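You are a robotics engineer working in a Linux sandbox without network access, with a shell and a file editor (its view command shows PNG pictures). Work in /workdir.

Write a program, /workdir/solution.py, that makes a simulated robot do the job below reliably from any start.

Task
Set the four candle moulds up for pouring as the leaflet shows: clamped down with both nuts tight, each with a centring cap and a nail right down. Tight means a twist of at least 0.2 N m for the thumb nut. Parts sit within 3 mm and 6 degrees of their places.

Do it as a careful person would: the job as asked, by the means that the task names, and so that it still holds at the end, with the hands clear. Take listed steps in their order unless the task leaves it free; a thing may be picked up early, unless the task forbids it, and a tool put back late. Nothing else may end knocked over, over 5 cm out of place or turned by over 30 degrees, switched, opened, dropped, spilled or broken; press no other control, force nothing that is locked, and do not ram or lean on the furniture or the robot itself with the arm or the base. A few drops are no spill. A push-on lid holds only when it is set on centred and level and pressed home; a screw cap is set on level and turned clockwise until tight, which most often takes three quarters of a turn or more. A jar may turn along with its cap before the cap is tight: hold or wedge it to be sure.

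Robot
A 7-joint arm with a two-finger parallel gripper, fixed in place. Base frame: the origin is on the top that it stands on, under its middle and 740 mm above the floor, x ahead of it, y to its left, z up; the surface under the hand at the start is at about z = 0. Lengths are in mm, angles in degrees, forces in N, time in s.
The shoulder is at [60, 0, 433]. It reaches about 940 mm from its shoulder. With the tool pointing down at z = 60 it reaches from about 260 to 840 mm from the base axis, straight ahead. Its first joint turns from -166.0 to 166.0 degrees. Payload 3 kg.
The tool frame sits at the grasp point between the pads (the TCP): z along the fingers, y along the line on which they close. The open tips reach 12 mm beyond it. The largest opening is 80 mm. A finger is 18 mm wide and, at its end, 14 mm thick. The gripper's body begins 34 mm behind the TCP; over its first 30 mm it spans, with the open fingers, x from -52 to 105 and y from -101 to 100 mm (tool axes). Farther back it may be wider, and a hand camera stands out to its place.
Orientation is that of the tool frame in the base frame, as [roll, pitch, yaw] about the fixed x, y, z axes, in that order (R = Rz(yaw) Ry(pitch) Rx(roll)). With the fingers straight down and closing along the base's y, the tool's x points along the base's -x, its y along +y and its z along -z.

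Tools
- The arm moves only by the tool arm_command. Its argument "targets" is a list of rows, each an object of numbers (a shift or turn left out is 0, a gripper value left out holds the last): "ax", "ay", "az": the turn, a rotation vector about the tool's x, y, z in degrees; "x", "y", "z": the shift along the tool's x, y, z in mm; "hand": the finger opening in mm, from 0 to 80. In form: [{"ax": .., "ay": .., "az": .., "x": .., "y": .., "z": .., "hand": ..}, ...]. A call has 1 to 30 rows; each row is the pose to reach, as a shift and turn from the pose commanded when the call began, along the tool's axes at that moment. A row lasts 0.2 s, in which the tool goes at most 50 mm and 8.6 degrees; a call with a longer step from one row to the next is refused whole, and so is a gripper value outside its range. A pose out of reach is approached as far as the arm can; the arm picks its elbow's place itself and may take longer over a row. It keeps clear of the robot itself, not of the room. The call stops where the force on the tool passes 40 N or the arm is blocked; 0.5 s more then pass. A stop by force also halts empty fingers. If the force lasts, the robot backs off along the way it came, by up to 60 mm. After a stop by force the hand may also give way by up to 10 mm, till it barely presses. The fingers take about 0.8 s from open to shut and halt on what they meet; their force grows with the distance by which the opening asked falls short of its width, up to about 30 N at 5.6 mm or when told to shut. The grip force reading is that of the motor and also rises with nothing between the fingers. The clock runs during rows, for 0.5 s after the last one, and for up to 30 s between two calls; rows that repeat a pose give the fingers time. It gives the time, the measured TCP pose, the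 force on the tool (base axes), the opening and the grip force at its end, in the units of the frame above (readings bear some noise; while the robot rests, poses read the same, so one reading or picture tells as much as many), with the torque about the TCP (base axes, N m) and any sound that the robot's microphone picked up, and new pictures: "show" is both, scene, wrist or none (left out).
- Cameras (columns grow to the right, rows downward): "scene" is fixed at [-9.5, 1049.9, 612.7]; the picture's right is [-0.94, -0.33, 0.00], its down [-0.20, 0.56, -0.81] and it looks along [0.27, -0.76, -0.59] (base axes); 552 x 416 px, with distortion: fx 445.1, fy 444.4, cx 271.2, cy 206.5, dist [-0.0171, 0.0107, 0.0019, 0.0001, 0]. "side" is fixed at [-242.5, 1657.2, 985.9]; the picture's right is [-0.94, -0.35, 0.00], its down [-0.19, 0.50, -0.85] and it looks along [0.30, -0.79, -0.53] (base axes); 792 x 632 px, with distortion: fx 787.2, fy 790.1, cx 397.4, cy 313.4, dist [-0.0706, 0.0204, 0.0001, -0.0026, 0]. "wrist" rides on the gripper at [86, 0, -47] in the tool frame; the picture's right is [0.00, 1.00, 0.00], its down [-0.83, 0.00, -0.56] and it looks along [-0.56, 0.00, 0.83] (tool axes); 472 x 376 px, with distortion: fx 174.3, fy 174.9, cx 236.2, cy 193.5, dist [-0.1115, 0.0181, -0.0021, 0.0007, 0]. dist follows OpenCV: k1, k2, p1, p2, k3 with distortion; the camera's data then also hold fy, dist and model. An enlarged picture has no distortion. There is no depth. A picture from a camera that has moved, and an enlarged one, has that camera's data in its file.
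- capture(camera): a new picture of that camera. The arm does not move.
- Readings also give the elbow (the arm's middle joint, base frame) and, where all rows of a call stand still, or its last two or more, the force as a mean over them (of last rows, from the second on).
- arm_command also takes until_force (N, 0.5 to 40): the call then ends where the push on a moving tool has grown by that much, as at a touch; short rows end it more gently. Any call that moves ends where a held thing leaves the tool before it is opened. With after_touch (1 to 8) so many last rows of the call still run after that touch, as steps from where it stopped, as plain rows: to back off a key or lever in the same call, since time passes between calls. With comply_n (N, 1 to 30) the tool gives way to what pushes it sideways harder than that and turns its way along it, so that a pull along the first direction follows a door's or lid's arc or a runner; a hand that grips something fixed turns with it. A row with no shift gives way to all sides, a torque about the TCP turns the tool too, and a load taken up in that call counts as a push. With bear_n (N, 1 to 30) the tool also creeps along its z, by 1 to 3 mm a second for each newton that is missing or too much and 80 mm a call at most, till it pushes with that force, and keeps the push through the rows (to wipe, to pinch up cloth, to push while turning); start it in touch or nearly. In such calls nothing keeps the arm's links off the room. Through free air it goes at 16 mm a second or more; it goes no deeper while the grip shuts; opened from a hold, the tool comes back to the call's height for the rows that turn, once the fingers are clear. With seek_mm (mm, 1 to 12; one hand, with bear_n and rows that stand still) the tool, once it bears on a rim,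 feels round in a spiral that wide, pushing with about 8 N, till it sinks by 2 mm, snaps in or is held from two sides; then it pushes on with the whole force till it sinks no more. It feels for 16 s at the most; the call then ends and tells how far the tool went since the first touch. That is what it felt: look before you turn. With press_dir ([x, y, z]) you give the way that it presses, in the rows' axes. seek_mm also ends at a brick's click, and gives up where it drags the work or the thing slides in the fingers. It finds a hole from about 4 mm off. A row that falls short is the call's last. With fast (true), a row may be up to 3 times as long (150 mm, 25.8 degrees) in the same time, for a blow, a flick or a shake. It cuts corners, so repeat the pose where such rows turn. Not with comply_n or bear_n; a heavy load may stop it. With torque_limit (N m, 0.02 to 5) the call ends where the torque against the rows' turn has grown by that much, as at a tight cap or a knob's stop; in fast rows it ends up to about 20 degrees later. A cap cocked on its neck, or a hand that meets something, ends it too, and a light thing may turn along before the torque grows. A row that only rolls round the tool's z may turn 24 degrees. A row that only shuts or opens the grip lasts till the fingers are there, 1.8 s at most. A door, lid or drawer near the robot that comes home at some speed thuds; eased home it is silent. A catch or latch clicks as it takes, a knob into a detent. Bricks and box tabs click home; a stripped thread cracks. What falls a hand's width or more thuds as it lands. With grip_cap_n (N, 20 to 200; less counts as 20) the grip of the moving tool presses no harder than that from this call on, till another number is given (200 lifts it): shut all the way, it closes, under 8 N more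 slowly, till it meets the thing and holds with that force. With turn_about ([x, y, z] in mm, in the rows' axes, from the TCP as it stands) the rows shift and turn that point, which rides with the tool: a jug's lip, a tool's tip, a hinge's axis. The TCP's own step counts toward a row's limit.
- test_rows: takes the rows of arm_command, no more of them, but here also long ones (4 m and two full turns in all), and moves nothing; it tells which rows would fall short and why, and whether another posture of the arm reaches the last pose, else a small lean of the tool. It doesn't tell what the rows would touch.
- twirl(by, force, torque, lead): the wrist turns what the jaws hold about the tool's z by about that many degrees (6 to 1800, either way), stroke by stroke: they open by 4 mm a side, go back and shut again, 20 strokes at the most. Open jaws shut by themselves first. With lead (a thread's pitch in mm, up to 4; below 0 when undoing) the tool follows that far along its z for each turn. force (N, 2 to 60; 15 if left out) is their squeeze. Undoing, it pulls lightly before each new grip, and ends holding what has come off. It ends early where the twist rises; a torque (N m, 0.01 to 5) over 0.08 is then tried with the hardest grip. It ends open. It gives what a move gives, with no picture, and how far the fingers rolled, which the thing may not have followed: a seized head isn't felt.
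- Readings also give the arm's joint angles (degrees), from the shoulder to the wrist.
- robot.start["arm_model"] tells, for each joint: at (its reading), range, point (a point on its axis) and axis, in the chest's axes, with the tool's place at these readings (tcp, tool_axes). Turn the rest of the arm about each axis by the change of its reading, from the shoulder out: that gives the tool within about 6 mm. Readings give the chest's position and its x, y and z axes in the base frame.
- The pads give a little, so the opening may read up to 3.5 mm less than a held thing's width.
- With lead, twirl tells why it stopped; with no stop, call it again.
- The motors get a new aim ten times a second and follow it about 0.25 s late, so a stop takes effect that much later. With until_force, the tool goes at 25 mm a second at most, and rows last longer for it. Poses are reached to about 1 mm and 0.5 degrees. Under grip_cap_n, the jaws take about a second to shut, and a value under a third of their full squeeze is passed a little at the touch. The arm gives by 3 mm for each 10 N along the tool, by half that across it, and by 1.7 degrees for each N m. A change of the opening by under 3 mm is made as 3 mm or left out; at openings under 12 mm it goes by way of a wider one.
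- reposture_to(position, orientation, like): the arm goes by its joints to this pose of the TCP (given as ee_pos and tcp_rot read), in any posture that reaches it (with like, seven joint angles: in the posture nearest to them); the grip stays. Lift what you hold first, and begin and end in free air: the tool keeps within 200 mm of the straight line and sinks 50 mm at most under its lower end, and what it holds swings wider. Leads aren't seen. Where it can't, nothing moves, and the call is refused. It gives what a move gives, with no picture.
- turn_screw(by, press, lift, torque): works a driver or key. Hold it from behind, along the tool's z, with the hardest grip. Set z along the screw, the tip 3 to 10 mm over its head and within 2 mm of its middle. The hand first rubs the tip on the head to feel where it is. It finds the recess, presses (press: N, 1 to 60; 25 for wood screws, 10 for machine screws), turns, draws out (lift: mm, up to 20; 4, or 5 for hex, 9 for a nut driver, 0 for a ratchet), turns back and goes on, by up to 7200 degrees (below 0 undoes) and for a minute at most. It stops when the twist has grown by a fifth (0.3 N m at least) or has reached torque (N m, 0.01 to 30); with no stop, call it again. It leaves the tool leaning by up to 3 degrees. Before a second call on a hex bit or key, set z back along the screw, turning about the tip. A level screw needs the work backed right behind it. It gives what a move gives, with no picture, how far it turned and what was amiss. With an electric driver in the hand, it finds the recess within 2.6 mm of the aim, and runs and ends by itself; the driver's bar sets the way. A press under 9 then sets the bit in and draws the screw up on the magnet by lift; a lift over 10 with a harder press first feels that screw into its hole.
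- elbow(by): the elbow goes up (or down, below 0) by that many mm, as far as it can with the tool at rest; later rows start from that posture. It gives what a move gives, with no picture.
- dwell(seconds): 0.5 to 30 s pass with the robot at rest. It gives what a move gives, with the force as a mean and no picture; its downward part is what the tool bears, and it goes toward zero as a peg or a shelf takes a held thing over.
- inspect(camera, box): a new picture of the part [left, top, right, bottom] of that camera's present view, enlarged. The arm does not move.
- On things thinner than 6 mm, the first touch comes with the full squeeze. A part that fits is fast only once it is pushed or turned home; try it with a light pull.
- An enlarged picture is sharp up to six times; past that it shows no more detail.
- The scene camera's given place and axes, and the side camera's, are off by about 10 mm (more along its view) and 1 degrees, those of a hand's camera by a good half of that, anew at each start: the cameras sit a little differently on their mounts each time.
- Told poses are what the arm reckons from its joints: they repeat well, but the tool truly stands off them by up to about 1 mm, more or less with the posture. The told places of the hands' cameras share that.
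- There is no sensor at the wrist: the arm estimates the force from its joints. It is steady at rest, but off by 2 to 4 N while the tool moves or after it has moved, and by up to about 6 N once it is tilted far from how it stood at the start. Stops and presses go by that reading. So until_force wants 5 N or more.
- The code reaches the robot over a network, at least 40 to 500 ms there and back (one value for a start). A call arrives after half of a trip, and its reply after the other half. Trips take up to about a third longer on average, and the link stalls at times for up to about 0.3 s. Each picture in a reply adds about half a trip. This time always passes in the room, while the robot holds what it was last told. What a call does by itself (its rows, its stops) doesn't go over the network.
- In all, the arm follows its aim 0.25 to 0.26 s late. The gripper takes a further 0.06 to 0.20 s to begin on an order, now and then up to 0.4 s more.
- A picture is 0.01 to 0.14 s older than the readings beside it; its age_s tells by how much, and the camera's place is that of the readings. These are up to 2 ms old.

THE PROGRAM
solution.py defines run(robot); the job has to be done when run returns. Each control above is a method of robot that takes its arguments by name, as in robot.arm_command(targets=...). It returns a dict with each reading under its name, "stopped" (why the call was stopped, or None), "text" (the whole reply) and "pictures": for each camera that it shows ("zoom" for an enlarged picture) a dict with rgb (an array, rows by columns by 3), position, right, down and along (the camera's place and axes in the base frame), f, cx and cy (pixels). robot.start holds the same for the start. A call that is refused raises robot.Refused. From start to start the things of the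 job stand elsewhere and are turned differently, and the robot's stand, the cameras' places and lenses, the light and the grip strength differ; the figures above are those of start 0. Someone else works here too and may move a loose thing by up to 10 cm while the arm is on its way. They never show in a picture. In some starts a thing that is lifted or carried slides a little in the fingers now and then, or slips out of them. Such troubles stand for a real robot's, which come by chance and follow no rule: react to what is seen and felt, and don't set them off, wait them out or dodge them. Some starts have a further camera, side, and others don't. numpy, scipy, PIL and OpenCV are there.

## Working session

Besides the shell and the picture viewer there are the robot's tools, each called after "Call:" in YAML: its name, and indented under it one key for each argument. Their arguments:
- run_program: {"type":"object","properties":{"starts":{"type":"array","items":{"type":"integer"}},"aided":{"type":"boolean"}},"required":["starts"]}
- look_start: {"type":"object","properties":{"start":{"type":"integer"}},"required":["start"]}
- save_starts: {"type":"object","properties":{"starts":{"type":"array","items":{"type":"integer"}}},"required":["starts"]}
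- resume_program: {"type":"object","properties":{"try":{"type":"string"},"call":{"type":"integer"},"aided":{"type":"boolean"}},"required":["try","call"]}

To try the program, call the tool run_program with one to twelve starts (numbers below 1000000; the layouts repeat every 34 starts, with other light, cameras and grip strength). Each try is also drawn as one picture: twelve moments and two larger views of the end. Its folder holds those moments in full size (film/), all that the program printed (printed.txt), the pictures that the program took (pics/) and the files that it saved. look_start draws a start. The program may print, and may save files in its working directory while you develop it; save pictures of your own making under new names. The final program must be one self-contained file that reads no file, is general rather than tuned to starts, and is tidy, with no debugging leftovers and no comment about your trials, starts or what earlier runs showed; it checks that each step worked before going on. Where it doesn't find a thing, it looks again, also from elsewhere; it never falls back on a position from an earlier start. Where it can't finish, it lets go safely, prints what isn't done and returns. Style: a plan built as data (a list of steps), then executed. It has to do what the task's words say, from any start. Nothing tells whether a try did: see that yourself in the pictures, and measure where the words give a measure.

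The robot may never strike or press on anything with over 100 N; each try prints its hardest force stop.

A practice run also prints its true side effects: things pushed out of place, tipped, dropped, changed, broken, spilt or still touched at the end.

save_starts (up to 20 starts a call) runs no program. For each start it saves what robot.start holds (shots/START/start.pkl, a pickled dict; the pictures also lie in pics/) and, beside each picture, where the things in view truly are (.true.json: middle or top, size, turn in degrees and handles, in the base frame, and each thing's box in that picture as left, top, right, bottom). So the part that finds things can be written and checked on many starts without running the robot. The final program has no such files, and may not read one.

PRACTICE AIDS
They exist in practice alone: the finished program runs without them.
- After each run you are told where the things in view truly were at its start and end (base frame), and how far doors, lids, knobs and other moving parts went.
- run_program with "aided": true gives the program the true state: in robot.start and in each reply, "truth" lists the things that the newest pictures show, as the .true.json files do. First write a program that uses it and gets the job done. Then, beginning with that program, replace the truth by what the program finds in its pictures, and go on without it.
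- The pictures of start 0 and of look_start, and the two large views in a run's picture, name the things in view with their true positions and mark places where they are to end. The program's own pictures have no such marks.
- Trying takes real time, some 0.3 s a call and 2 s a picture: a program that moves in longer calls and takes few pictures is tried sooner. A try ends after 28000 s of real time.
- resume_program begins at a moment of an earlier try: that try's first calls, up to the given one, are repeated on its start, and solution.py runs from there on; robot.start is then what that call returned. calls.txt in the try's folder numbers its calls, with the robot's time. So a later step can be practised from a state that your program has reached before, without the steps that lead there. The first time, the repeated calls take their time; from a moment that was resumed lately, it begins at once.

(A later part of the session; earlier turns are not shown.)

```bash
cd /workdir && cat src/s3_vision.py src/s4_kinematics.py
```

```text
# ------------------------------------------------------------------------------------------ vision

DIRECTIONS = 16


class Camera:
    """A lens, and how far the camera truly sits off its told place."""

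    def __init__(self, picture):
        self.matrix = np.array([[picture["f"], 0, picture["cx"] - 0.5],
                                [0, picture.get("fy", picture["f"]), picture["cy"] - 0.5],
                                [0, 0, 1]])
        self.distortion = np.array(picture.get("dist", np.zeros(5)), float)
        self.size = np.array(picture["rgb"].shape[1::-1])
        self.error = np.eye(4)

    def box_round(self, points):
        """The part of the picture that holds these points, given in the camera's frame."""
        slopes = points[:, :2] / np.maximum(points[:, 2:], 1)
        slopes *= np.minimum(1, 2 / np.maximum(norm(slopes, axis=1, keepdims=True), 1e-9))
        pixels = cv2.projectPoints(np.c_[slopes, np.ones(len(slopes))], np.zeros(3), np.zeros(3),
                                   self.matrix, self.distortion)[0][:, 0]
        low, high = np.clip([pixels.min(0), pixels.max(0)], 0, self.size)
        size = np.maximum(high - low, self.size / 6)
        low = np.clip((low + high - size) / 2, 0, self.size - size)
        return [int(v) for v in np.r_[low, low + size]]


def told_pose(picture):
    axes = np.array([picture["right"], picture["down"], picture["along"]]).T
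    return pose(Rotation.from_matrix(axes).as_matrix(), picture["position"])


def visible_edges(group, eye, screens=(), most=None):
    """The points and directions of the group's edges that nothing hides from the eye."""
    points, tangents = [], []
    for body in group:
        p, t = body.shape.edges(apply(inv(body.T), eye))
        points.append(apply(body.T, p))
        tangents.append(t @ body.T[:3, :3].T)
    points, tangents = np.vstack(points), np.vstack(tangents)
    keep = np.arange(0, len(points), max(1, len(points) // most) if most else 1)
    for body in [*group, *screens]:
        local = inv(body.T)
        keep = keep[~body.shape.hides(apply(local, points[keep]), apply(local, eye))]
    return points[keep], tangents[keep]


def peaks(rated, places, apart, most):
    """The indices of the best rated places, no two of them nearer than apart."""
    rated, found = np.array(rated, float), []
    while len(found) < most and np.isfinite(rated).any():
        found.append(rated.argmax())
        rated[norm(places - places[found[-1]], axis=1) < apart] = -np.inf
    return found


class View:
    """A picture without distortion, with the bodies (the hand) that stood in front of the lens."""

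    def __init__(self, picture, camera, screens=()):
        lens = Camera(picture)
        self.rgb = np.ascontiguousarray(picture["rgb"], np.uint8)
        if lens.distortion.any():
            self.rgb = cv2.undistort(self.rgb, lens.matrix, lens.distortion)
        self.matrix, self.size = lens.matrix, lens.size
        self.told, self.camera, self.screens = told_pose(picture), camera, list(screens)
        self.smooth = cv2.GaussianBlur(self.rgb.astype(np.float32), (0, 0), 0.8)

    @property
    def T(self):
        return self.told @ self.camera.error

    @property
    def eye(self):
        return self.T[:3, 3]

    @cached_property
    def edge_distance(self):
        """For each direction and pixel, how far the nearest edge of that direction is."""
        tones = 32 * np.sqrt(self.smooth + 30)
        gx, gy = (cv2.Scharr(tones, cv2.CV_32F, *order) for order in ((1, 0), (0, 1)))
        xx, xy, yy = (gx * gx).mean(2), (gx * gy).mean(2), (gy * gy).mean(2)
        across, strength = np.arctan2(2 * xy, xx - yy) / 2, np.sqrt(xx + yy)
        least = max(50, 4 * np.percentile(strength, 25))
        edges = cv2.Canny((strength * np.cos(across)).astype(np.int16),
                          (strength * np.sin(across)).astype(np.int16), least, 1.6 * least,
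                          L2gradient=True) > 0
        sector = (across / np.pi + 0.5) * DIRECTIONS
        masks = [edges & (abs(wrapped(sector - k, DIRECTIONS)) < 1.4) for k in range(DIRECTIONS)]
        return np.array([np.minimum(cv2.distanceTransform(np.uint8(~m), cv2.DIST_L2, 3), 999)
                         for m in masks])

    def project(self, points):
        """Pixels of these points, and the pixels per mm there."""
        T = self.T
        q = (points - T[:3, 3]) @ (T[:3, :3] @ self.matrix.T)
        depth = np.maximum(q[..., 2], 1e-3)
        return q[..., :2] / depth[..., None], self.matrix[0, 0] / depth

    def shows(self, pixels, margin=3):
        return ((pixels >= margin) & (pixels < self.size - 1 - margin)).all(-1)

    def slopes(self, points, tangents):
        return unit(self.project(points + 0.1 * tangents)[0] - self.project(points)[0])

    def edges_of(self, group, others=(), most=None):
        """The points and directions of the group's edges that can be seen in this view."""
        points, tangents = visible_edges(group, self.eye, [*self.screens, *others], most)
        shown = self.shows(self.project(points)[0])
        return points[shown], tangents[shown]

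    def sectors(self, points, tangents):
        dx, dy = np.moveaxis(self.slopes(points, tangents), -1, 0)
        return np.rint(np.arctan2(dy, dx) / np.pi * DIRECTIONS).astype(int) % DIRECTIONS

    def agreement(self, points, tangents, slack):
        """For each point, from 0 to 1, whether an edge of its direction lies within slack mm."""
        pixels, scale = self.project(points)
        column, row = np.moveaxis(np.rint(np.clip(pixels, 0, self.size - 1)).astype(int), -1, 0)
        gap = self.edge_distance[self.sectors(points, tangents), row, column]
        return np.maximum(1 - (gap / (1.8 + slack * scale)) ** 2, 0) * self.shows(pixels)

    def scan(self, group, rests, spots, step):
        """Ratings and poses that stand out when the group, in each rest, is put on each spot."""
        pixels, scale = self.project(spots)
        shown = self.shows(pixels)
        if not (shown.any() and rests):
            return []
        spots, slack = spots[shown], 1.5 + 0.7 * step * np.median(scale[shown])
        maps = np.maximum(1 - (self.edge_distance / np.float32(slack)) ** 2, 0)
        maps -= 0.7 * np.array([cv2.blur(layer, (int(10 * slack),) * 2) for layer in maps])
        maps[:, [0, -1]] = maps[:, :, [0, -1]] = 0
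        to_pixels = self.T[:3, :3] @ self.matrix.T
        tiles = np.unique((spots - spots.min(0)) // (40 * step), axis=0, return_inverse=True)[1]
        found = []
        for tile in range(tiles.max() + 1):
            here = spots[tiles.ravel() == tile]
            middle, rated = here.mean(0), []
            shifts = np.float32((here - middle) @ to_pixels).T[:, None]
            for rest in rests:
                bodies = [body.moved(at(*middle) @ rest) for body in group]
                points, tangents = visible_edges(bodies, self.eye, most=140)
                u, v, depth = np.float32((points - self.eye) @ to_pixels).T[..., None] + shifts
                column, row = (np.int32(np.clip(a / np.maximum(depth, 1) + 0.5, 0, int(n) - 1))
                               for a, n in zip((u, v), self.size))
                rated.append(maps[self.sectors(points, tangents)[:, None], row, column].mean(0))
            best, rated = np.argmax(rated, 0), np.max(rated, 0)
            places = np.c_[here / step, 4 * np.array(rests)[best, :3, 2]]
            found += [(rated[k], at(*here[k]) @ rests[best[k]]) for k in peaks(rated, places, 4, 8)]
        return found

    def snap(self, points, tangents, reach):
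        """The picture's edges within reach mm of these: the points, pixels, normals and scales."""
        pixels, scale = self.project(points)
        normals = self.slopes(points, tangents)[:, ::-1] * [1, -1]
        reach = np.minimum(1.5 + reach * scale, 30)
        steps = spread(np.ceil(reach.max()) + 1, 0.5)
        lines = (pixels[:, None] + normals[:, None] * steps[:, None]).astype(np.float32)
        profile = cv2.remap(self.smooth, lines, None, cv2.INTER_CUBIC,
                            borderMode=cv2.BORDER_REPLICATE)
        slope, steps = norm(profile[:, 2:] - profile[:, :-2], axis=2), steps[2:-2]
        a, b, c = slope[:, :-2], slope[:, 1:-1], slope[:, 2:]
        nearness = np.maximum(1 - (steps / (1.2 * reach[:, None])) ** 2, 0)
        merit = ((b >= a) & (b > c) & (b > 4)) * np.sqrt(b) * nearness
        best = np.arange(len(points)), merit.argmax(1)
        a, b, c, found = a[best], b[best], c[best], merit[best] > 0
        offset = steps[best[1]] + 0.25 * (a - c) / np.minimum(a - 2 * b + c, -1e-6)
        pixels = pixels + normals * offset[:, None]
        return points[found], pixels[found], normals[found], scale[found]


def ratings(views, group, changes, slack, others=(), most=None):
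    """For each of these changes of the group's pose, the share of its edges that are seen there."""
    total, count = np.zeros(len(changes)), 0
    turns = changes[:, :3, :3].transpose(0, 2, 1)
    for view in views:
        points, tangents = view.edges_of(group, others, most)
        if len(points):
            moved = points @ turns + changes[:, None, :3, 3]
            total += view.agreement(moved, tangents @ turns, slack).sum(1)
            count += len(points)
    return total / (count + 6)


def support(views, group, others=()):
    return ratings(views, group, np.eye(4)[None], 0.2, others)[0]


def refine(views, group, frame, play, reach, others=()):
    """The change of the group's pose that lays its edges on the pictures'.

    play tells how far it is likely to be off along and about the frame's axes; 0 holds it fixed.
    """
    play, x = np.asarray(play, float), np.zeros(6)
    reaches = np.geomspace(max(reach, 0.3), 0.3, 4 + int(reach))
    for reach in [*reaches, 0.25]:
        change = frame @ motion(x * play) @ inv(frame)
        origin, axes = (change @ frame)[:3, 3], frame[:3, :3]
        rows, misses = [np.zeros((0, 6))], [np.zeros(0)]
        for view in views:
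            points, tangents = view.edges_of([body.moved(change) for body in group], others)
            if len(points):
                points, pixels, normals, scale = view.snap(points, tangents, reach)
                normals = normals / (0.4 + 0.35 * reach * scale[:, None])
                here = view.project(points)[0]
                shifts = [*axes.T, *(np.radians(np.cross(a, points - origin)) for a in axes.T)]
                rows.append(np.transpose([((view.project(points + 0.01 * s)[0] - here)
                                           * normals).sum(1) for s in shifts]) * 100 * play)
                misses.append(((pixels - here) * normals).sum(1))
        rows, misses, step = np.vstack(rows), np.concatenate(misses), np.zeros(6)
        trust = 30 / max(len(misses), 30)
        for _ in range(6):
            weighted = rows.T * trust / (1 + (misses - rows @ step) ** 2)
            step = np.linalg.solve(weighted @ rows + np.eye(6), weighted @ misses - x)
        x += step
    return frame @ motion(x * play) @ inv(frame)


def locate(views, group, frame, spans, play, others=(), step=1.5, tries=3):
    """Searches within spans (along and about the frame's axes); gives the change and its support."""
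    size = max(norm(body.middle - frame[:3, 3]) + 0.7 * body.shape.radius for body in group)
    steps = [step] * 3 + [np.degrees(step / size)] * 3
    offsets = grid(*[spread(span, s) for span, s in zip(spans, steps)])
    changes = frame @ motion(offsets) @ inv(frame)
    rated = ratings(views, group, changes, 0.7 * step, others, most=250)
    results = []
    for start in changes[peaks(rated, offsets / steps, 1.9, tries)]:
        moved = [body.moved(start) for body in group]
        change = refine(views, moved, start @ frame, play, step, others) @ start
        results.append((change, support(views, [body.moved(change) for body in group], others)))
    return max(results, key=lambda result: result[1])


def sightings(views, group, rests, spots, step, others=(), most=8, rise=0):
    """The likeliest poses of the group in these rests near these spots, best supported first.

    rise tells how far above or below the spots it may be.
    """
    found = [(*hit, view.eye) for view in views for hit in view.scan(group, rests, spots, step)]
    if not found:
        return []
    rated, poses, eyes = map(np.array, zip(*found))
    middles = np.array([apply(T, group[0].shape.middle) for T in poses])
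    turn = min(np.degrees(step / group[0].shape.radius), 8)
    results = []
    for k in peaks(rated, np.c_[middles / step, 4 * poses[:, :3, 2]], 3, most):
        slides = motion(np.outer(spread(rise, step), np.r_[unit(eyes[k] - middles[k]), 0, 0, 0]))
        shares = ratings(views, [body.moved(poses[k]) for body in group], slides, step, most=100)
        T = slides[shares.argmax()] @ poses[k]
        tip = turn * (1 < tilt_of(T) < 179)
        change, share = locate(views, [body.moved(T) for body in group],
                               slides[shares.argmax()] @ at(*middles[k]),
                               [step, step, step * (tip > 0), 0, 0, turn],
                               [step, step, 1 + (rise + tip) / 2, tip, tip, turn], others, step / 2, 1)
        results.append((share, change @ T))
    return sorted(results, key=lambda result: -result[0])


def calibrate(camera, plate, sights, others):
    """Fits the camera's error and the plate's place together.

    sights are views of the plate from all sides, each with the pose at which it shows the plate.
    """
    for reach, loss in [(1.5, "linear"), *((r, "cauchy") for r in (4, 3, 2, 1.5, 1, 0.6, 0.4, 0.3))]:
        error, start, matches = camera.error, plate.T, []
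        for view, T in sights:
            points, tangents = view.edges_of([Body(plate.shape, T)], others)
            if len(points):
                points, pixels, normals, scale = view.snap(points, tangents, reach)
                weights = normals / (0.3 + 0.3 * reach * scale[:, None])
                matches.append((view, apply(inv(T), points), pixels, weights))

        def misses(x):
            camera.error, plate.T = error @ motion(x[:6]), start @ at(x[6], x[7], 0, x[8])
            return np.concatenate(
                [((view.project(apply(plate.T, points))[0] - pixels) * weights).sum(1)
                 for view, points, pixels, weights in matches]
                + [motion_of(camera.error) / [30, 30, 30, 3, 3, 3]] * 100)

        misses(least_squares(misses, np.zeros(9), loss=loss, max_nfev=12).x)
        sights = [(view, plate.T) for view, _ in sights]
# -------------------------------------------------------------------------------------- kinematics

SHOULDER = np.array([60.0, 0.0, 433.0])
UPPER_ARM, ELBOW_OFFSET, FOREARM, WRIST_OFFSET, TOOL_LENGTH = 316, 82.5, 384, 88, 207.1
LINKS = [SHOULDER, (0, 0, 0), (0, 0, UPPER_ARM), (ELBOW_OFFSET, 0, 0), (-ELBOW_OFFSET, 0, FOREARM),
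         (0, 0, 0), (-WRIST_OFFSET, 0, 0)]
LIMITS = np.array([[-164, -99, -164, 6, -164, -33, -209], [164, 99, 164, 174, 164, 179, 119]])

# Balls that cover the arm from the elbow on: joint frame (7 is the tool's), x, y, z, radius.
ARM_BALLS = np.array([(2, 0, 0, -80, 62), (3, 0, -55, 0, 60), (3, 0, 55, 0, 60),
                      (4, 0, 0, -300, 60), (4, 0, 0, -220, 60), (4, 0, 55, -150, 45),
                      (4, 0, 80, -80, 35), (4, 0, 70, 0, 55), (5, 0, 0, 0, 52),
                      (6, 0, 0, -35, 48), (6, 0, 0, 20, 48), (6, 0, 0, 70, 46),
                      (6, 0, -60, 80, 32)], float)
HAND_BALLS = np.array([(7, 0, y, z, 30) for y in (-78, -39, 0, 39, 78) for z in (-58, -92)]
                      + [(7, 98, 0, -65, 26), (7, -34, 0, -68, 27)], float)
SHOULDER_BALLS = np.array([(0, 0, 65, 0, 78), (0, 0, 0, 0, 62), (0, 0, -65, 0, 78),
                           (0, 0, -45, -65, 70), (1, 0, 45, 65, 62)], float)
# Upright parts of the robot itself (its column, its foot, its mast): x, y, top, radius.
COLUMNS = np.array([(60, 0, 330, 66), (60, 0, 140, 74), (-20, 0, 160, 78), (-165, 165, 2000, 45)])


def frames_of(joints):
    """For each row of joint angles, the frames of the seven joints and of the tool."""
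    q = np.radians(np.atleast_2d(joints))
    T, frames = np.eye(4), []
    for k, link in enumerate(LINKS):
        i, j = (2, 0) if k % 2 else (0, 1)
        turn = np.tile(pose(np.eye(3), link), (len(q), 1, 1))
        turn[:, i, i] = turn[:, j, j] = np.cos(q[:, k])
        turn[:, j, i], turn[:, i, j] = np.sin(q[:, k]), -np.sin(q[:, k])
        T = T @ turn
        frames.append(T)
    return np.stack(frames + [T @ pose(np.eye(3), TOOL_LENGTH * UP)], 1)


def room_to_limits(joints):
    return np.minimum(joints - LIMITS[0], LIMITS[1] - joints)


def postures(T):
    """Joint angles that put the tool at T, for every other degree of the last joint."""
    def dot(a, b):
        return (a * b).sum(-1, keepdims=True)

    def angle(a, b, about):
        return np.arctan2(dot(np.cross(a, b), about), dot(a, b))

    x, y, z, position = T[:3].T
    j7, wrist_side, shoulder_side = grid(np.radians(np.arange(*LIMITS[:, 6], 2)),
                                         (-1, 1), (-1, 1)).T[..., None]
    back = np.cos(j7) * x - np.sin(j7) * y
    wrist = position - TOOL_LENGTH * z + WRIST_OFFSET * back - SHOULDER
    span, wrist = norm(wrist, axis=1, keepdims=True), unit(wrist)
    upper, fore = np.hypot([UPPER_ARM, FOREARM], ELBOW_OFFSET)
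    upper_kink, fore_kink = np.arctan2(ELBOW_OFFSET, [UPPER_ARM, FOREARM])
    with np.errstate(invalid="ignore"):
        j4 = (np.pi + upper_kink + fore_kink
              - np.arccos((upper ** 2 + fore ** 2 - span ** 2) / (2 * upper * fore)))
        slant = fore_kink + np.arccos((fore ** 2 + span ** 2 - upper ** 2) / (2 * fore * span))
        a, b = dot(wrist, z), -dot(wrist, back)
        j6 = np.arctan2(b, a) + wrist_side * np.arccos(np.cos(slant) / np.hypot(a, b))
        axis5 = np.cos(j6) * z - np.sin(j6) * back
        axis4 = unit(np.cross(wrist, axis5))
        axis3 = np.cos(j4) * axis5 - np.sin(j4) * np.cross(axis4, axis5)
        j1 = np.arctan2(shoulder_side * axis3[:, 1:2], shoulder_side * axis3[:, :1])
        j2 = shoulder_side * np.arccos(axis3[:, 2:])
        j3 = angle(np.c_[-np.sin(j1), np.cos(j1), 0 * j1], axis4, axis3)
        j5 = angle(axis4, np.cross(z, back), axis5)
        joints = np.degrees(np.c_[j1, j2, j3, j4, j5, wrapped(j6, 2 * np.pi), j7])
        return joints[(room_to_limits(joints) > 1).all(1)]


def follow(joints, start, goal):
    """The postures that these become as the tool goes straight from start to goal."""
    way = motion_of(inv(start) @ goal)
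    n = 1 + int(max(norm(way[:3]) / 15, norm(way[3:]) / 8))
    joints = np.array(joints, float, ndmin=2)
    for share in [*np.arange(1, n + 1) / n, 1, 1]:
        aim, frames = start @ motion(share * way), frames_of(joints)
        tool = frames[:, 7]
        axes = np.stack([frames[:, k, :3, 1 if k % 2 else 2] for k in range(7)], 1)
        levers = tool[:, None, :3, 3] - frames[:, :7, :3, 3]
        jacobian = np.concatenate([np.radians(np.cross(axes, levers)), axes], 2)
        turn = Rotation.from_matrix(aim[:3, :3] @ tool[:, :3, :3].transpose(0, 2, 1))
        miss = np.c_[aim[:3, 3] - tool[:, :3, 3], turn.as_rotvec(degrees=True)]
        square = jacobian.transpose(0, 2, 1) @ jacobian + 1e-3 * np.eye(6)
        joints = joints + (jacobian @ np.linalg.solve(square, miss[..., None]))[..., 0]
    return joints


def ball_centres(frames, balls):
    local = np.c_[balls[:, 1:4], np.ones(len(balls))]
    return np.einsum("nbij,bj->nbi", frames[:, balls[:, 0].astype(int), :3], local)


def self_clearance(frames):
    """How far the forearm, wrist and hand stay from the rest of the robot."""
    balls = np.vstack([ARM_BALLS, HAND_BALLS])
    centres, radii = ball_centres(frames, balls), balls[:, 4]
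    gaps = [np.hypot(norm(centres[..., :2] - (x, y), axis=2), np.maximum(centres[..., 2] - top, 0))
            - radius for x, y, top, radius in COLUMNS]
    shoulder = ball_centres(frames, SHOULDER_BALLS).transpose(1, 0, 2)
    for centre, radius in zip(shoulder, SHOULDER_BALLS[:, 4]):
        gaps.append(norm(centres - centre[:, None], axis=2) - radius)
    return (np.min(gaps, 0) - radii).min(1)
```

```bash
cd /workdir && cat src/s5_planning.py src/s6_arm.py
```

```text
# ---------------------------------------------------------------------------------------- planning

FINGERS_DOWN = np.diag([1.0, -1.0, -1.0, 1.0])
PAD_MIDDLE = 3
TALLEST = 100  # The hand swings above this height, so it misses things that have been moved.
BERTH = 17  # The room that the hand keeps from things as it swings past.
SPARE = 13  # How much wider than a part the fingers open.
LEANS = (0, 8, 15, 25, 35, 45, 55, 65, 80, 100, 120, 135, 155, 180)


def grip_pose(height, yaw, lean=0):
    """The tool with its pads at a height on the z axis and its camera toward yaw.

    A lean above zero tips the hand away from the camera's side.
    """
    return at(0, 0, height, yaw) @ FINGERS_DOWN @ pitched(lean) @ at(z=-PAD_MIDDLE)


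def lean_of(T):
    return 180 - tilt_of(T)


class Grasp(NamedTuple):
    cost: float
    T: np.ndarray  # The tool's pose.
    width: float
    aside: float  # How far the hand stands off the part, which the closing fingers then draw in.

    @property
    def opening(self):
        return self.width + SPARE + 2 * abs(self.aside)


def grasps(part, bodies):
    """The ways to take a part among these bodies, easiest first."""
    near = [body for body in bodies if body.distance(part.skin).min() < 30] + [part]
    downhill = heading(part.T[2, :2]) if tilt_of(part.T) > 5 else 0
    found = []
    for rank, (height, width, leeway) in enumerate(part.kind.holds):
        pads = np.vstack([piece.skin(4) for piece in gripper(width + 4.5)[0:6:3]])
        rises = np.arange(0, leeway, 0.5)
        for yaw, lean, side in itertools.product(range(0, 360, 15), LEANS, (-1, 1)):
            T = part.T @ grip_pose(height, downhill + yaw, side * lean)
            if lean_of(T) < 68 and abs(T[2, 1]) < 0.27 and (lean % 180 or side > 0):
                points = apply(T, pads) + rises[:, None, None] * UP
                free = clearance(near, points.reshape(-1, 3)).reshape(len(rises), -1).min(1) > 1.1
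                found += [Grasp(rank + lean_cost(T) + np.sqrt(abs(aside)) / 2,
                                raised(T, rises[free.argmax()]) @ at(y=aside), width, aside)
                          for aside in spread(part.kind.slide, 13) if free.any()]
    return sorted((grasp for grasp in found if grasp.opening <= 80), key=lambda grasp: grasp.cost)


def lean_cost(T):
    return lean_of(T) / 40 + (lean_of(T) / 60) ** 2


def lowest(T, load=None):
    """The height of the lowest point of the hand and its load, a body posed in the tool frame."""
    return apply(T, np.vstack([HAND.skin, load.skin]) if load else HAND.skin)[:, 2].min()


def aloft(T, load=None):
    """The pose straight above this one from which the hand may swing."""
    return raised(T, max(TALLEST + BERTH + 11 - lowest(T, load), 0))


def shortfall(value, least, ample):
    """A cost that is 0 from ample up, 1 at least, and infinite below that."""
    return np.where(value < least, np.inf, (np.maximum(ample - value, 0) / (ample - least)) ** 2)


class Space:
    """The free space among a set of bodies; jams are postures to be shunned."""

    def __init__(self, bodies, jams):
        self.cloud, self.jams = np.vstack([body.skin for body in bodies]), jams
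        sparse = self.cloud[np.unique(self.cloud // 12, axis=0, return_index=True)[1]]
        self.tree, self.sparse_tree, self.known = cKDTree(self.cloud), cKDTree(sparse), {}

    def near(self, T, middle, radius):
        return apply(inv(T), self.cloud[self.tree.query_ball_point(apply(T, middle), radius)])

    def hand_gaps(self, T, opening):
        """The room left round the fingers, and round the rest of the hand."""
        points = self.near(T, (20, 0, -50), 160)
        points = points[(points[:, 2] < 40) & (points[:, 0] > -80)]
        gaps = []
        for piece in gripper(opening) + HAND_FITTINGS:
            middle = apply(T, (*piece.centre, (piece.z0 + piece.z1) / 2))
            height = middle[2] - abs(T[2, :3]) @ (*piece.size, (piece.z1 - piece.z0) / 2)
            gaps.append(min(piece.distance(points).min(initial=25), height))
        return min(gaps[:6]), min(gaps[6:])

    def body_gap(self, shape, T):
        return shape.distance(self.near(T, shape.middle, shape.radius + 25)).min(initial=25)

    def arm_gaps(self, frames):
        gaps = self.sparse_tree.query(ball_centres(frames, ARM_BALLS), distance_upper_bound=115)[0]
        return (gaps - ARM_BALLS[:, 4]).min(1) - 3

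    def posture_costs(self, joints):
        frames = frames_of(joints)
        awkward = ((np.minimum(joints[:, 1], 0) / 70) ** 2 + (joints[:, 2] / 110) ** 2
                   + (joints[:, 4] / 150) ** 2)
        stretched = shortfall(joints[:, 3], 36, 55)
        flipped = np.interp(abs(joints[:, 4]), (55, 90, 115, 135), (0, 4.5, 4.5, 3.5))
        jammed = sum(4 * (abs(joints - jam)[:, :6].max(1) < 25) for jam in self.jams)
        return (awkward + stretched + flipped + jammed
                + 1.5 * shortfall(room_to_limits(joints), 3, 24).sum(1)
                + 3 * shortfall(self_clearance(frames), 14, 50)
                + 3 * shortfall(self.arm_gaps(frames), 12, 50))

    def ways_through(self, poses):
        """The postures from which the tool can go straight through these poses, and their costs."""
        first = joints = postures(poses[0])
        cost = np.zeros(len(first))
        for start, goal in zip([None, *poses], poses):
            if not len(cost):
                break
            if start is not None:
                joints = follow(joints, start, goal)
                cost[norm(frames_of(joints)[:, 7, :3, 3] - goal[:3, 3], axis=1) > 1] = np.inf
            cost = cost + self.posture_costs(joints) / len(poses)
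            keep = np.isfinite(cost)
            first, joints, cost = first[keep], joints[keep], cost[keep]
        return first, cost

    def hand_cost(self, poses, opening):
        fingers, hand = np.transpose([self.hand_gaps(T, opening) for T in poses])
        return (1.5 * shortfall(fingers, 0.5, 5) + 2 * shortfall(hand, 4, 18)).max()

    def recall(self, method, poses, *arguments):
        """What a method gives for these poses, worked out once for all that are nearly the same."""
        rounded = np.rint(np.array(poses)[:, :3] * [12, 12, 12, 0.7]).astype(int)
        key = method.__name__, rounded.tobytes(), arguments
            self.known[key] = method(poses, *arguments)

    def cheapest(self, options, opening, present, bound=np.inf):
        """The best of these (cost, poses, label) options, as (total cost, posture, label)."""
        best = (bound, None, None)
        for cost, poses, label in sorted(options, key=lambda option: option[0]):
            if cost < best[0]:
                cost += self.recall(self.hand_cost, poses, opening)
            if cost < best[0]:
                first, costs = self.recall(self.ways_through, poses)
                costs = cost + costs + 0.5 * abs(first - present).max(1, initial=0) / 180
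                if costs.min(initial=np.inf) < best[0]:
                    best = (costs.min(), first[costs.argmin()], label)
        return best

    def gap(self, T, opening, load):
        """The room left round a swinging hand and its load."""
        carried = self.body_gap(load.shape, T @ load.T) if load else np.inf
        return min(carried, *self.hand_gaps(T, opening), lowest(T, load) - TALLEST)

    def is_clear(self, start, goal, opening, load):
        """Whether the arm can swing between two postures; it may be tight only near the ends."""
        n = 2 + int(abs(goal - start).max() / 1.2)
        frames = frames_of(np.linspace(start, goal, n))
        for gaps in (self_clearance(frames), self.arm_gaps(frames)):
            if gaps[0] < -20:  # The mast stands in the hollow of the forearm, which the balls fill.
                gaps = gaps[np.argmax(gaps > 13):]
            if gaps.min() < min(11, gaps[0] - 2):
                return False
        tools, needed = frames[:, 7], BERTH
        for end in tools[[0, -1]]:
            away = norm(tools[:, :3, 3] - end[:3, 3], axis=1)
            needed = np.minimum(needed, self.gap(end, opening, load) - 1 + away / 8)
        return all(self.gap(tools[k], opening, load) >= needed[k]
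                   for k in sorted(range(n), key=lambda k: k % 8))

    def stopovers(self, start, goal, opening, load):
        """Postures beside the start of a swing, and above its two ends and its middle."""
        yield from (start + turn * np.eye(7)[0] for turn in (-25, 25)
                    if abs(start[0] + turn) < LIMITS[1, 0])
        level = frames_of([start, goal])[:, 7, 2, 3].max()
        for joints in np.linspace(start, goal, 3):
            T = frames_of(joints)[0, 7]
            for rise, out in grid((5, 35, 70, 120, 190), (0, 50, -50, 120)):
                above = at(*out * unit(T[:2, 3] - SHOULDER[:2]), level + rise - T[2, 3]) @ T
                choices, costs = self.ways_through([above])
                if len(choices) and self.gap(above, opening, load) > BERTH + 1:
                    yield choices[np.argmin(costs + norm(choices - joints, axis=1) / 10)]

    def route(self, start, goal, opening, load):
        """Postures that lead clear of everything to the goal, over a higher way where need be."""
        if self.is_clear(start, goal, opening, load):
            return [goal]
        nodes = np.array([start, goal, *self.stopovers(start, goal, opening, load)])
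        lengths = norm(nodes[:, None] - nodes, axis=2) + 8 * (1 - np.eye(len(nodes)))
        queue, reached = [(0, 0, (0,))], set()
        while queue:
            _, length, way = heapq.heappop(queue)
            end = way[-1]
            if end in reached or end and not self.is_clear(*nodes[list(way[-2:])], opening, load):
                continue
            if end == 1:
                return nodes[list(way[1:])]
            reached.add(end)
            for k in set(range(len(nodes))) - reached:
                longer = length + lengths[end, k]
                heapq.heappush(queue, (longer + lengths[k, 1], longer, (*way, k)))
        raise NoWay("the arm has no clear way there")
# --------------------------------------------------------------------------------------- the robot


class Arm:
    """The robot's controls in terms of poses in the base frame."""

    def __init__(self, robot):
        self.robot, self.reading = robot, robot.start
        pictures = robot.start["pictures"]
        self.cameras = {name: Camera(picture) for name, picture in pictures.items()}
        self.camera, self.mount = self.cameras["wrist"], inv(self.T) @ told_pose(pictures["wrist"])
        self.aim = self.T
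        self.load, self.load_width = None, 0  # The held part, posed in the tool frame.
        self.jams = []  # The postures in which the arm has been blocked.

    @property
    def T(self):
        rotation = Rotation.from_euler("xyz", self.reading["tcp_rot"], degrees=True)
        return pose(rotation.as_matrix(), self.reading["ee_pos"])

    @property
    def joints(self):
        return np.array(self.reading["joint angles"], float)

    @property
    def opening(self):
        return self.reading["width"]

    def call(self, control, aim=None, **arguments):
        """Calls a control; aim is the pose that it leaves commanded unless it is stopped."""
        try:
            reply = getattr(self.robot, control)(**arguments)
        except self.robot.Refused as refusal:
            raise NoWay(f"{control} was refused: {refusal}") from refusal
        if "ee_pos" in reply:
            self.reading = reply
            arrived = aim is not None and norm(motion_of(inv(aim) @ self.T)) < 2.5
            self.aim = aim if arrived and not reply["stopped"] else self.T
            if "blocked" in (reply["stopped"] or ""):
                self.jams.append(self.joints)
            if self.load and self.opening < self.load_width / 2:
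                name, self.load = self.load.kind.name, None
                raise Setback(f"the {name} has left the fingers")
        return reply

    def rows(self, steps, hand=None, **options):
        rows = [dict(zip(("x", "y", "z", "ax", "ay", "az"), map(float, step))) for step in steps]
        if hand is not None:
            rows = [dict(row, hand=float(hand)) for row in rows]
        return self.call("arm_command", self.aim @ motion(steps[-1]), targets=rows, **options)

    def move(self, T, step=20, **options):
        """Goes straight to T, by step mm a row."""
        way = motion_of(inv(self.aim) @ T)
        n = min(1 + int(max(norm(way[:3]) / step, norm(way[3:]) / 7)), 30)
        return self.rows([way * (k + 1) / n for k in range(n)], **options)

    def feel(self, T, force, step=5):
        """Goes slowly toward T; tells whether something was met on the way."""
        return bool(self.move(T, step, until_force=force)["stopped"])

    def lift(self, by):
        if self.move(raised(self.T, by))["stopped"]:
            raise Setback("the hand was stopped on its way up")

    def rise(self):
        """Goes straight up to where the hand may swing."""
        by = aloft(self.T, self.load)[2, 3] - self.T[2, 3]
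        if by > 3:
            self.lift(by)

    def set_opening(self, opening):
        if abs(opening - self.opening) > 1.5:
            self.rows(np.zeros((2, 6)), hand=np.clip(opening, 0, 80))

    def swing(self, joints, splits=2):
        """Goes by the joints to this posture; a short stretch that is refused is gone straight."""
        start, T = self.T, frames_of(joints)[0, 7]
        angles = Rotation.from_matrix(T[:3, :3]).as_euler("xyz", degrees=True)
        try:
            reply = self.call("reposture_to", T, position=T[:3, 3].tolist(),
                              orientation=angles.tolist(), like=joints.tolist())
        except NoWay:
            if splits:
                self.swing((self.joints + joints) / 2, splits - 1)
                return self.swing(joints, splits - 1)
            reply = self.move(T, 10)
            if reply["stopped"]:
                self.move(start, 10)
        if reply["stopped"] or norm(motion_of(inv(T) @ self.T)) > 15:
            raise Setback(f"the arm fell short: {reply['stopped']}")

    def screens(self):
        hand = Body(Shape(30, *gripper(self.opening)), self.T)
        return [hand, self.load.moved(self.T)] if self.load else [hand]

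    def glance(self, name):
        """A camera's whole picture."""
        picture = self.call("capture", camera=name)["pictures"][name]
        return View(picture, self.cameras[name], self.screens())

    def enlarge(self, box):
        picture = self.call("inspect", camera="wrist", box=[int(v) for v in box])["pictures"]["zoom"]
        return View(picture, self.camera, self.screens())

    def box_round(self, points):
        return self.camera.box_round(apply(inv(self.T @ self.mount @ self.camera.error), points))

    def look(self, points):
        """The wrist camera's picture, enlarged to these points."""
        return self.enlarge(self.box_round(points))

    def look_closely(self, points):
        """Four overlapping pictures that together show these points."""
        low, high = np.reshape(self.box_round(points), (2, 2))
        corners = low + grid((0, 0.4), (0, 0.4)) * (high - low)
        return [self.enlarge(np.r_[corner, corner + 0.6 * (high - low)]) for corner in corners]
```

```bash
cd /workdir && cat src/s7_bench.py
```

```text
# --------------------------------------------------------------------------------------- the bench

# Shares of a thing's edges that have to be seen where it is thought to be.
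POSSIBLE, LIKELY, SURE, CERTAIN = 0.42, 0.5, 0.6, 0.68
ORIGIN = np.eye(4)


class Bench:
    """What is known of the things round the robot, and the looking that keeps it true."""

    def __init__(self, arm):
        self.arm = arm
        self.fixtures, self.boards, self.fences = [Body(STAND, ORIGIN)], [], []
        self.plate, self.fitted, self.loose = None, {}, []

    @property
    def assembly(self):
        return [self.plate, *self.fitted.values()] if self.plate else []

    def bodies(self, *without):
        return [body for body in self.fixtures + self.boards + self.assembly + self.loose
                if body not in without]

    def space(self, *without):
        return Space(self.bodies(*without) + self.fences, self.arm.jams)

    def stock(self, kind):
        return [part for part in self.loose if part.kind is kind]

    def missing(self, kind):
        parts = [*self.loose, *self.fitted.values(), self.arm.load]
        return kind.number - sum(part.kind is kind for part in parts if part)

    def travel(self, joints):
        if joints is None:
            raise NoWay("the arm can't get there")
        self.arm.rise()
        for stage in self.space().route(self.arm.joints, joints, self.arm.opening, self.arm.load):
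            self.arm.swing(stage)

    def stand_over(self, point, distance, side):
        """Brings the camera over a point; side 0 has it look from the robot's side."""
        self.arm.rise()
        if not self.arm.load:
            self.arm.set_opening(80)
        sight_line = self.arm.mount[:3, 3] + distance * pitched(-20)[:3, 2]
        side += heading(SHOULDER - point)
        options = [(abs(yaw) / 40 + abs(lean) / 20,
                    [at(*point, side + yaw) @ FINGERS_DOWN @ pitched(lean) @ at(*-sight_line)], None)
                   for yaw in spread(165, 15) for lean in (0, 15, -15, 30, -30)]
        self.travel(self.space().cheapest(options, self.arm.opening, self.arm.joints)[1])

    def tour(self, point, distance, sides):
        """Stops the camera over a point at each of these sides that the arm can get to."""
        for side in sides:
            with suppress(NoWay):
                self.stand_over(point, distance, side)
                yield

    def spot_plate(self):
        """Finds the cooling plate roughly, with whichever camera shows it."""
        spots = square(SHOULDER, 850, 7)
        spots = spots[abs(norm((spots - SHOULDER)[:, :2], axis=1) - 500) < 350]
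        rests = [at(yaw=yaw) for yaw in range(0, 180, 6)]
        for name in sorted(self.arm.cameras):
            found = sightings([self.arm.glance(name)], [Body(PLATE, ORIGIN)], rests, spots, 7,
                              most=3, rise=15)
            if found and found[0][0] > 0.58:
                self.plate = Body(PLATE, flattened(found[0][1]))
                return
        self.arm.lift(50)
        raise Setback("no camera shows the cooling plate")

    def riders(self, base):
        """The plate or a board, with all that is on it."""
        parts = [part for part in self.loose if base.distance([part.middle * [1, 1, 0] + UP]) < 0]
        return (self.assembly if base is self.plate else [base]) + parts

    def shift(self, base, T):
        change = flattened(T) @ inv(base.T)
        for body in self.riders(base):
            body.T = change @ body.T

    def trace(self, base, views, half, rise=0):
        """Where these views show the plate or a board, within half of where it was, if they do."""
        found = sightings(views, [body.moved(inv(base.T)) for body in self.riders(base)],
                          [at(yaw=yaw_of(base.T) + yaw) for yaw in spread(60, 3)],
                          square(base.middle, half, 5), 5, self.fixtures, most=4, rise=rise)
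        return [T for share, T in found[:1] if share > POSSIBLE]

    def circle(self):
        """Takes the camera round, high over the plate, and stops at three sides."""
        for side in (-110, 0, 110):
            yield from self.tour(apply(self.plate.T, (side / 2, 0, 0)), 400, [side])

    def review(self):
        """Finds the plate and the boards again, as someone may have moved them."""
        bases = [self.plate, *self.boards]
        views = [[self.arm.look(around([base], 100)) for base in bases] for _ in self.circle()]
        for base, its_views in zip(bases, zip(*views)):
            for T in self.trace(base, its_views, 130):
                self.shift(base, T)

    def find_boards(self, views):
        self.boards = []
        for shape, period in ((RACK, 360), (BOARD, 180)):
            rests = [at(yaw=yaw) for yaw in range(0, period, 4)]
            spots = square(self.plate.middle, 360, 6)
            spots = spots[self.fixtures[0].distance(spots + 80 * UP) > 60]
            found = [Body(shape, flattened(T)) for share, T in
                     sightings(views, [Body(shape, ORIGIN)], rests, spots, 6, self.bodies())
                     if share > POSSIBLE]
            found = [board for board in found if not any(map(board.overlaps, self.bodies()))]
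            if not found:
                raise Setback("a board of parts wasn't found")
            self.boards.append(found[0])

    def fence_off(self, views):
        """Keeps the arm off the leaflet, the walls and whatever lies beyond the boards."""
        rack = self.boards[0].T
        corners = apply(inv(rack), np.vstack([board.skin for board in self.boards]))
        (left, front, _), (right, back, _) = corners.min(0), corners.max(0)
        lean = motion([0, 0, 0, 62, 0, 0])
        slope = Shape(8, block((left, right), (0, 300), (-1, 0)))
        beyond = [block((left - 300, right + 230), (back + 210, back + 220), (0, 900)),
                  block((right + 220, right + 230), (front - 500, back + 220), (0, 900)),
                  block((right + 100, right + 220), (front - 60, back), (0, 100)),
                  block((left - 300, left - 110), (front, back), (0, 50))]
        self.fences = [Body(slope, rack @ at(y=back + 25) @ lean), Body(Shape(10, *beyond), rack)]
        rests = [at(yaw=yaw_of(rack) + yaw) @ LEAFLET.resting(lean) for yaw in spread(21, 3)]
        spots = apply(rack, grid(np.arange(left, right, 8), back + np.arange(30, 160, 8), [0]))
        self.fences += [Body(LEAFLET, T) for share, T in
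                        sightings(views, [Body(LEAFLET, ORIGIN)], rests, spots, 8, most=4)[:1]
                        if share > CERTAIN]

    def align(self, sights, least):
        """Fits the wrist camera to these sights of the plate, and checks that they then agree."""
        calibrate(self.arm.camera, self.plate, sights, self.fixtures)
        if support([view for view, _ in sights], [self.plate], self.fixtures) < least:
            self.arm.camera.error = ORIGIN
            raise Setback("the pictures of the cooling plate don't agree")

    def survey(self):
        """Finds the plate, the boards and the parts, and learns how the wrist camera sits."""
        arm, wide, close, tiles = self.arm, [], [], []
        self.plate, self.boards, self.fences, self.loose = None, [], [], []
        arm.lift(max(330 - arm.T[2, 3], 1))
        self.spot_plate()
        for _ in self.circle():
            wide.append(arm.enlarge([0, 0, *arm.camera.size]))
            close.append(arm.look(around([self.plate], 50)))
        sights = [(view, T) for view in close for T in self.trace(self.plate, [view], 80, rise=10)]
        if len(sights) < 2:
            raise Setback("the cooling plate isn't where it seemed to be")
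        self.align(sights, SURE)
        self.find_boards(wide)
        self.fence_off(wide)
        for _ in self.tour(self.plate.T[:3, 3], 215, (120, 0, -120)):
            close.append(arm.look(around([self.plate], 10)))
        for board, sides in zip(self.boards, ((-70, 70), (70, -70))):
            for _ in self.tour(board.T[:3, 3], 330, sides):
                close.append(arm.look(around([self.plate], 10)))
                tiles += arm.look_closely(around([board], 35))
        self.align([(view, self.plate.T) for view in close], CERTAIN)
        for board in self.boards:
            change, share = locate(tiles, [board], board.T, [12, 12, 0, 0, 0, 3], [3, 3, 0, 0, 0, 1],
                                   self.fixtures, step=3)
            if share < POSSIBLE:
                raise Setback("a board of parts isn't where it seemed to be")
            board.T = change @ board.T
        spots = np.vstack([footings(self.bodies(), board.middle, 190, 3) for board in self.boards])
        for kind in KINDS:
            self.take_stock(kind, tiles, spots)

    def rating(self, part, views):
        """How well these views bear a part out. A nail mustn't be a stretch of some longer edge."""
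        others = self.bodies(part)
        if part.skin[:, 2].min() < -4 or any(map(part.overlaps, others)):
            return 0
        share = support(views, [part], others)
        if part.kind is NAILS:
            slides = np.array([part.T @ at(z=by) @ inv(part.T) for by in (-50, 50)])
            head = ratings(views, [Body(NAIL_HEAD, part.T)], ORIGIN[None], 0.5, others + [part])[0]
            share = min(share, 0.45 + share - ratings(views, [part], slides, 0.2).max(), 0.1 + head)
        return share

    def candidates(self, kind, views, spots, step, tilts, guesses=()):
        """The parts that these views seem to show, each with its rating, likeliest first."""
        model, others = Body(kind.shape, ORIGIN), self.bodies()
        poses = [T for _, T in sightings(views, [model], kind.rests(tilts, step), spots, step, others,
                                         12 + 4 * self.missing(kind), rise=21 * any(tilts))]
        parts = []
        for T in [*guesses, *poses[:8]]:
            change, _ = locate(views, [model.moved(T)], at(*model.moved(T).middle), [3, 3, 3, 0, 0, 0],
                               [2, 2, 2, 3, 3, 3 * kind.keyed], others, tries=1)
            parts.append(Part(kind, change @ T))
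        shares = [self.rating(part, views) for part in parts]
        middles = np.array([part.middle for part in parts])
        return [(shares[k], parts[k]) for k in peaks(shares, middles, 0.7 * kind.shape.radius, 6)]

    def take_stock(self, kind, views, spots, guesses=()):
        """Searches these views for the missing parts of a kind: standing ones, then fallen ones."""
        standing = [0]
        if kind is NAILS:
            standing = []
            guesses = [*guesses, *(self.boards[0].T @ at(*sleeve, BOARD_TOP) for sleeve in SLEEVES)]
        for tilts, least in ((standing, SURE), ([0, *kind.tilts], POSSIBLE)):
            found = self.candidates(kind, views, spots, 3, tilts, guesses)
            for share, part in found[:self.missing(kind) + 2]:
                if share > least and not any(map(part.overlaps, self.loose)):
                    self.loose += [part] if tilts is standing else self.examine(part)
                if not self.missing(kind):
                    return

    def examine(self, part):
        """Looks at a supposed part from near by; gives it, as it lies, in a list if it is there."""
        kind = part.kind
        views = [self.arm.look(around([part], 20))
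                 for _ in self.tour(part.middle, 170 + kind.shape.radius, (-100, 0, 100))]
        step = max(1.5, kind.shape.radius / 25)
        spots = square(part.middle, 12, step, [part.skin[:, 2].min()])
        found = self.candidates(kind, views, spots, step, [0, *kind.tilts], [part.T])
        return [part for share, part in found[:1] if share > 0.58]

    def search(self, kind, seat):
        """Looks for missing parts: under the hand, over the whole kit, and then all round it."""
        places = [T[:3, 3] for T in (self.arm.T, self.plate.T, *(board.T for board in self.boards))]
        places = [places[k] * [1, 1, 0] for k in peaks(-norm(places - places[0], axis=1),
                                                       np.array(places)[:, :2], 50, 4)]
        for distance, sides in ((330, (-70, 70)), (430, (0, 150))):
            for centre in places:
                views = [view for _ in self.tour(centre, distance, sides)
                         for view in self.arm.look_closely(square(centre, distance / 2, 50))]
                area = self.bodies(*self.fixtures), centre, 0.6 * distance, 3
                spots = np.vstack([footings(*area), perches(*area, 0.7 * kind.shape.radius)])
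                self.take_stock(kind, views, spots, [seat])
                if not self.missing(kind):
                    return

    def sight(self, part):
        """Corrects a loose part's pose from where the hand is; forgets it if it is gone."""
        last, tip = part.T, 5 if tilt_of(part.T) > 5 else 0.7
        turn = np.degrees(2 / part.shape.radius) * (part.kind.keyed or tip > 1)
        change, share = locate([self.arm.look(around([part], 12))], [part], at(*part.middle),
                               [6, 6, 0, 0, 0, turn], [3, 3, 0.3, tip, tip, turn], self.bodies(part))
        if share < LIKELY:
            self.review()
            if norm(motion_of(inv(last) @ part.T)) < 4:
                self.loose.remove(part)
            raise Setback(f"the {part.kind.name} isn't where it was")
        part.T = change @ part.T
        return change

    def sight_assembly(self, view, place):
        """Corrects the plate's pose from a view of a place on it; gives the change at that place."""
        change, share = locate([view], self.assembly, place, [4, 4, 0, 0, 0, 1],
                               [2, 2, 1, 0, 0, 0.4], self.bodies(*self.assembly))
        if share < LIKELY:
            self.review()
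            raise Setback("the cooling plate isn't where it was")
        self.shift(self.plate, change @ self.plate.T)
        return change
```

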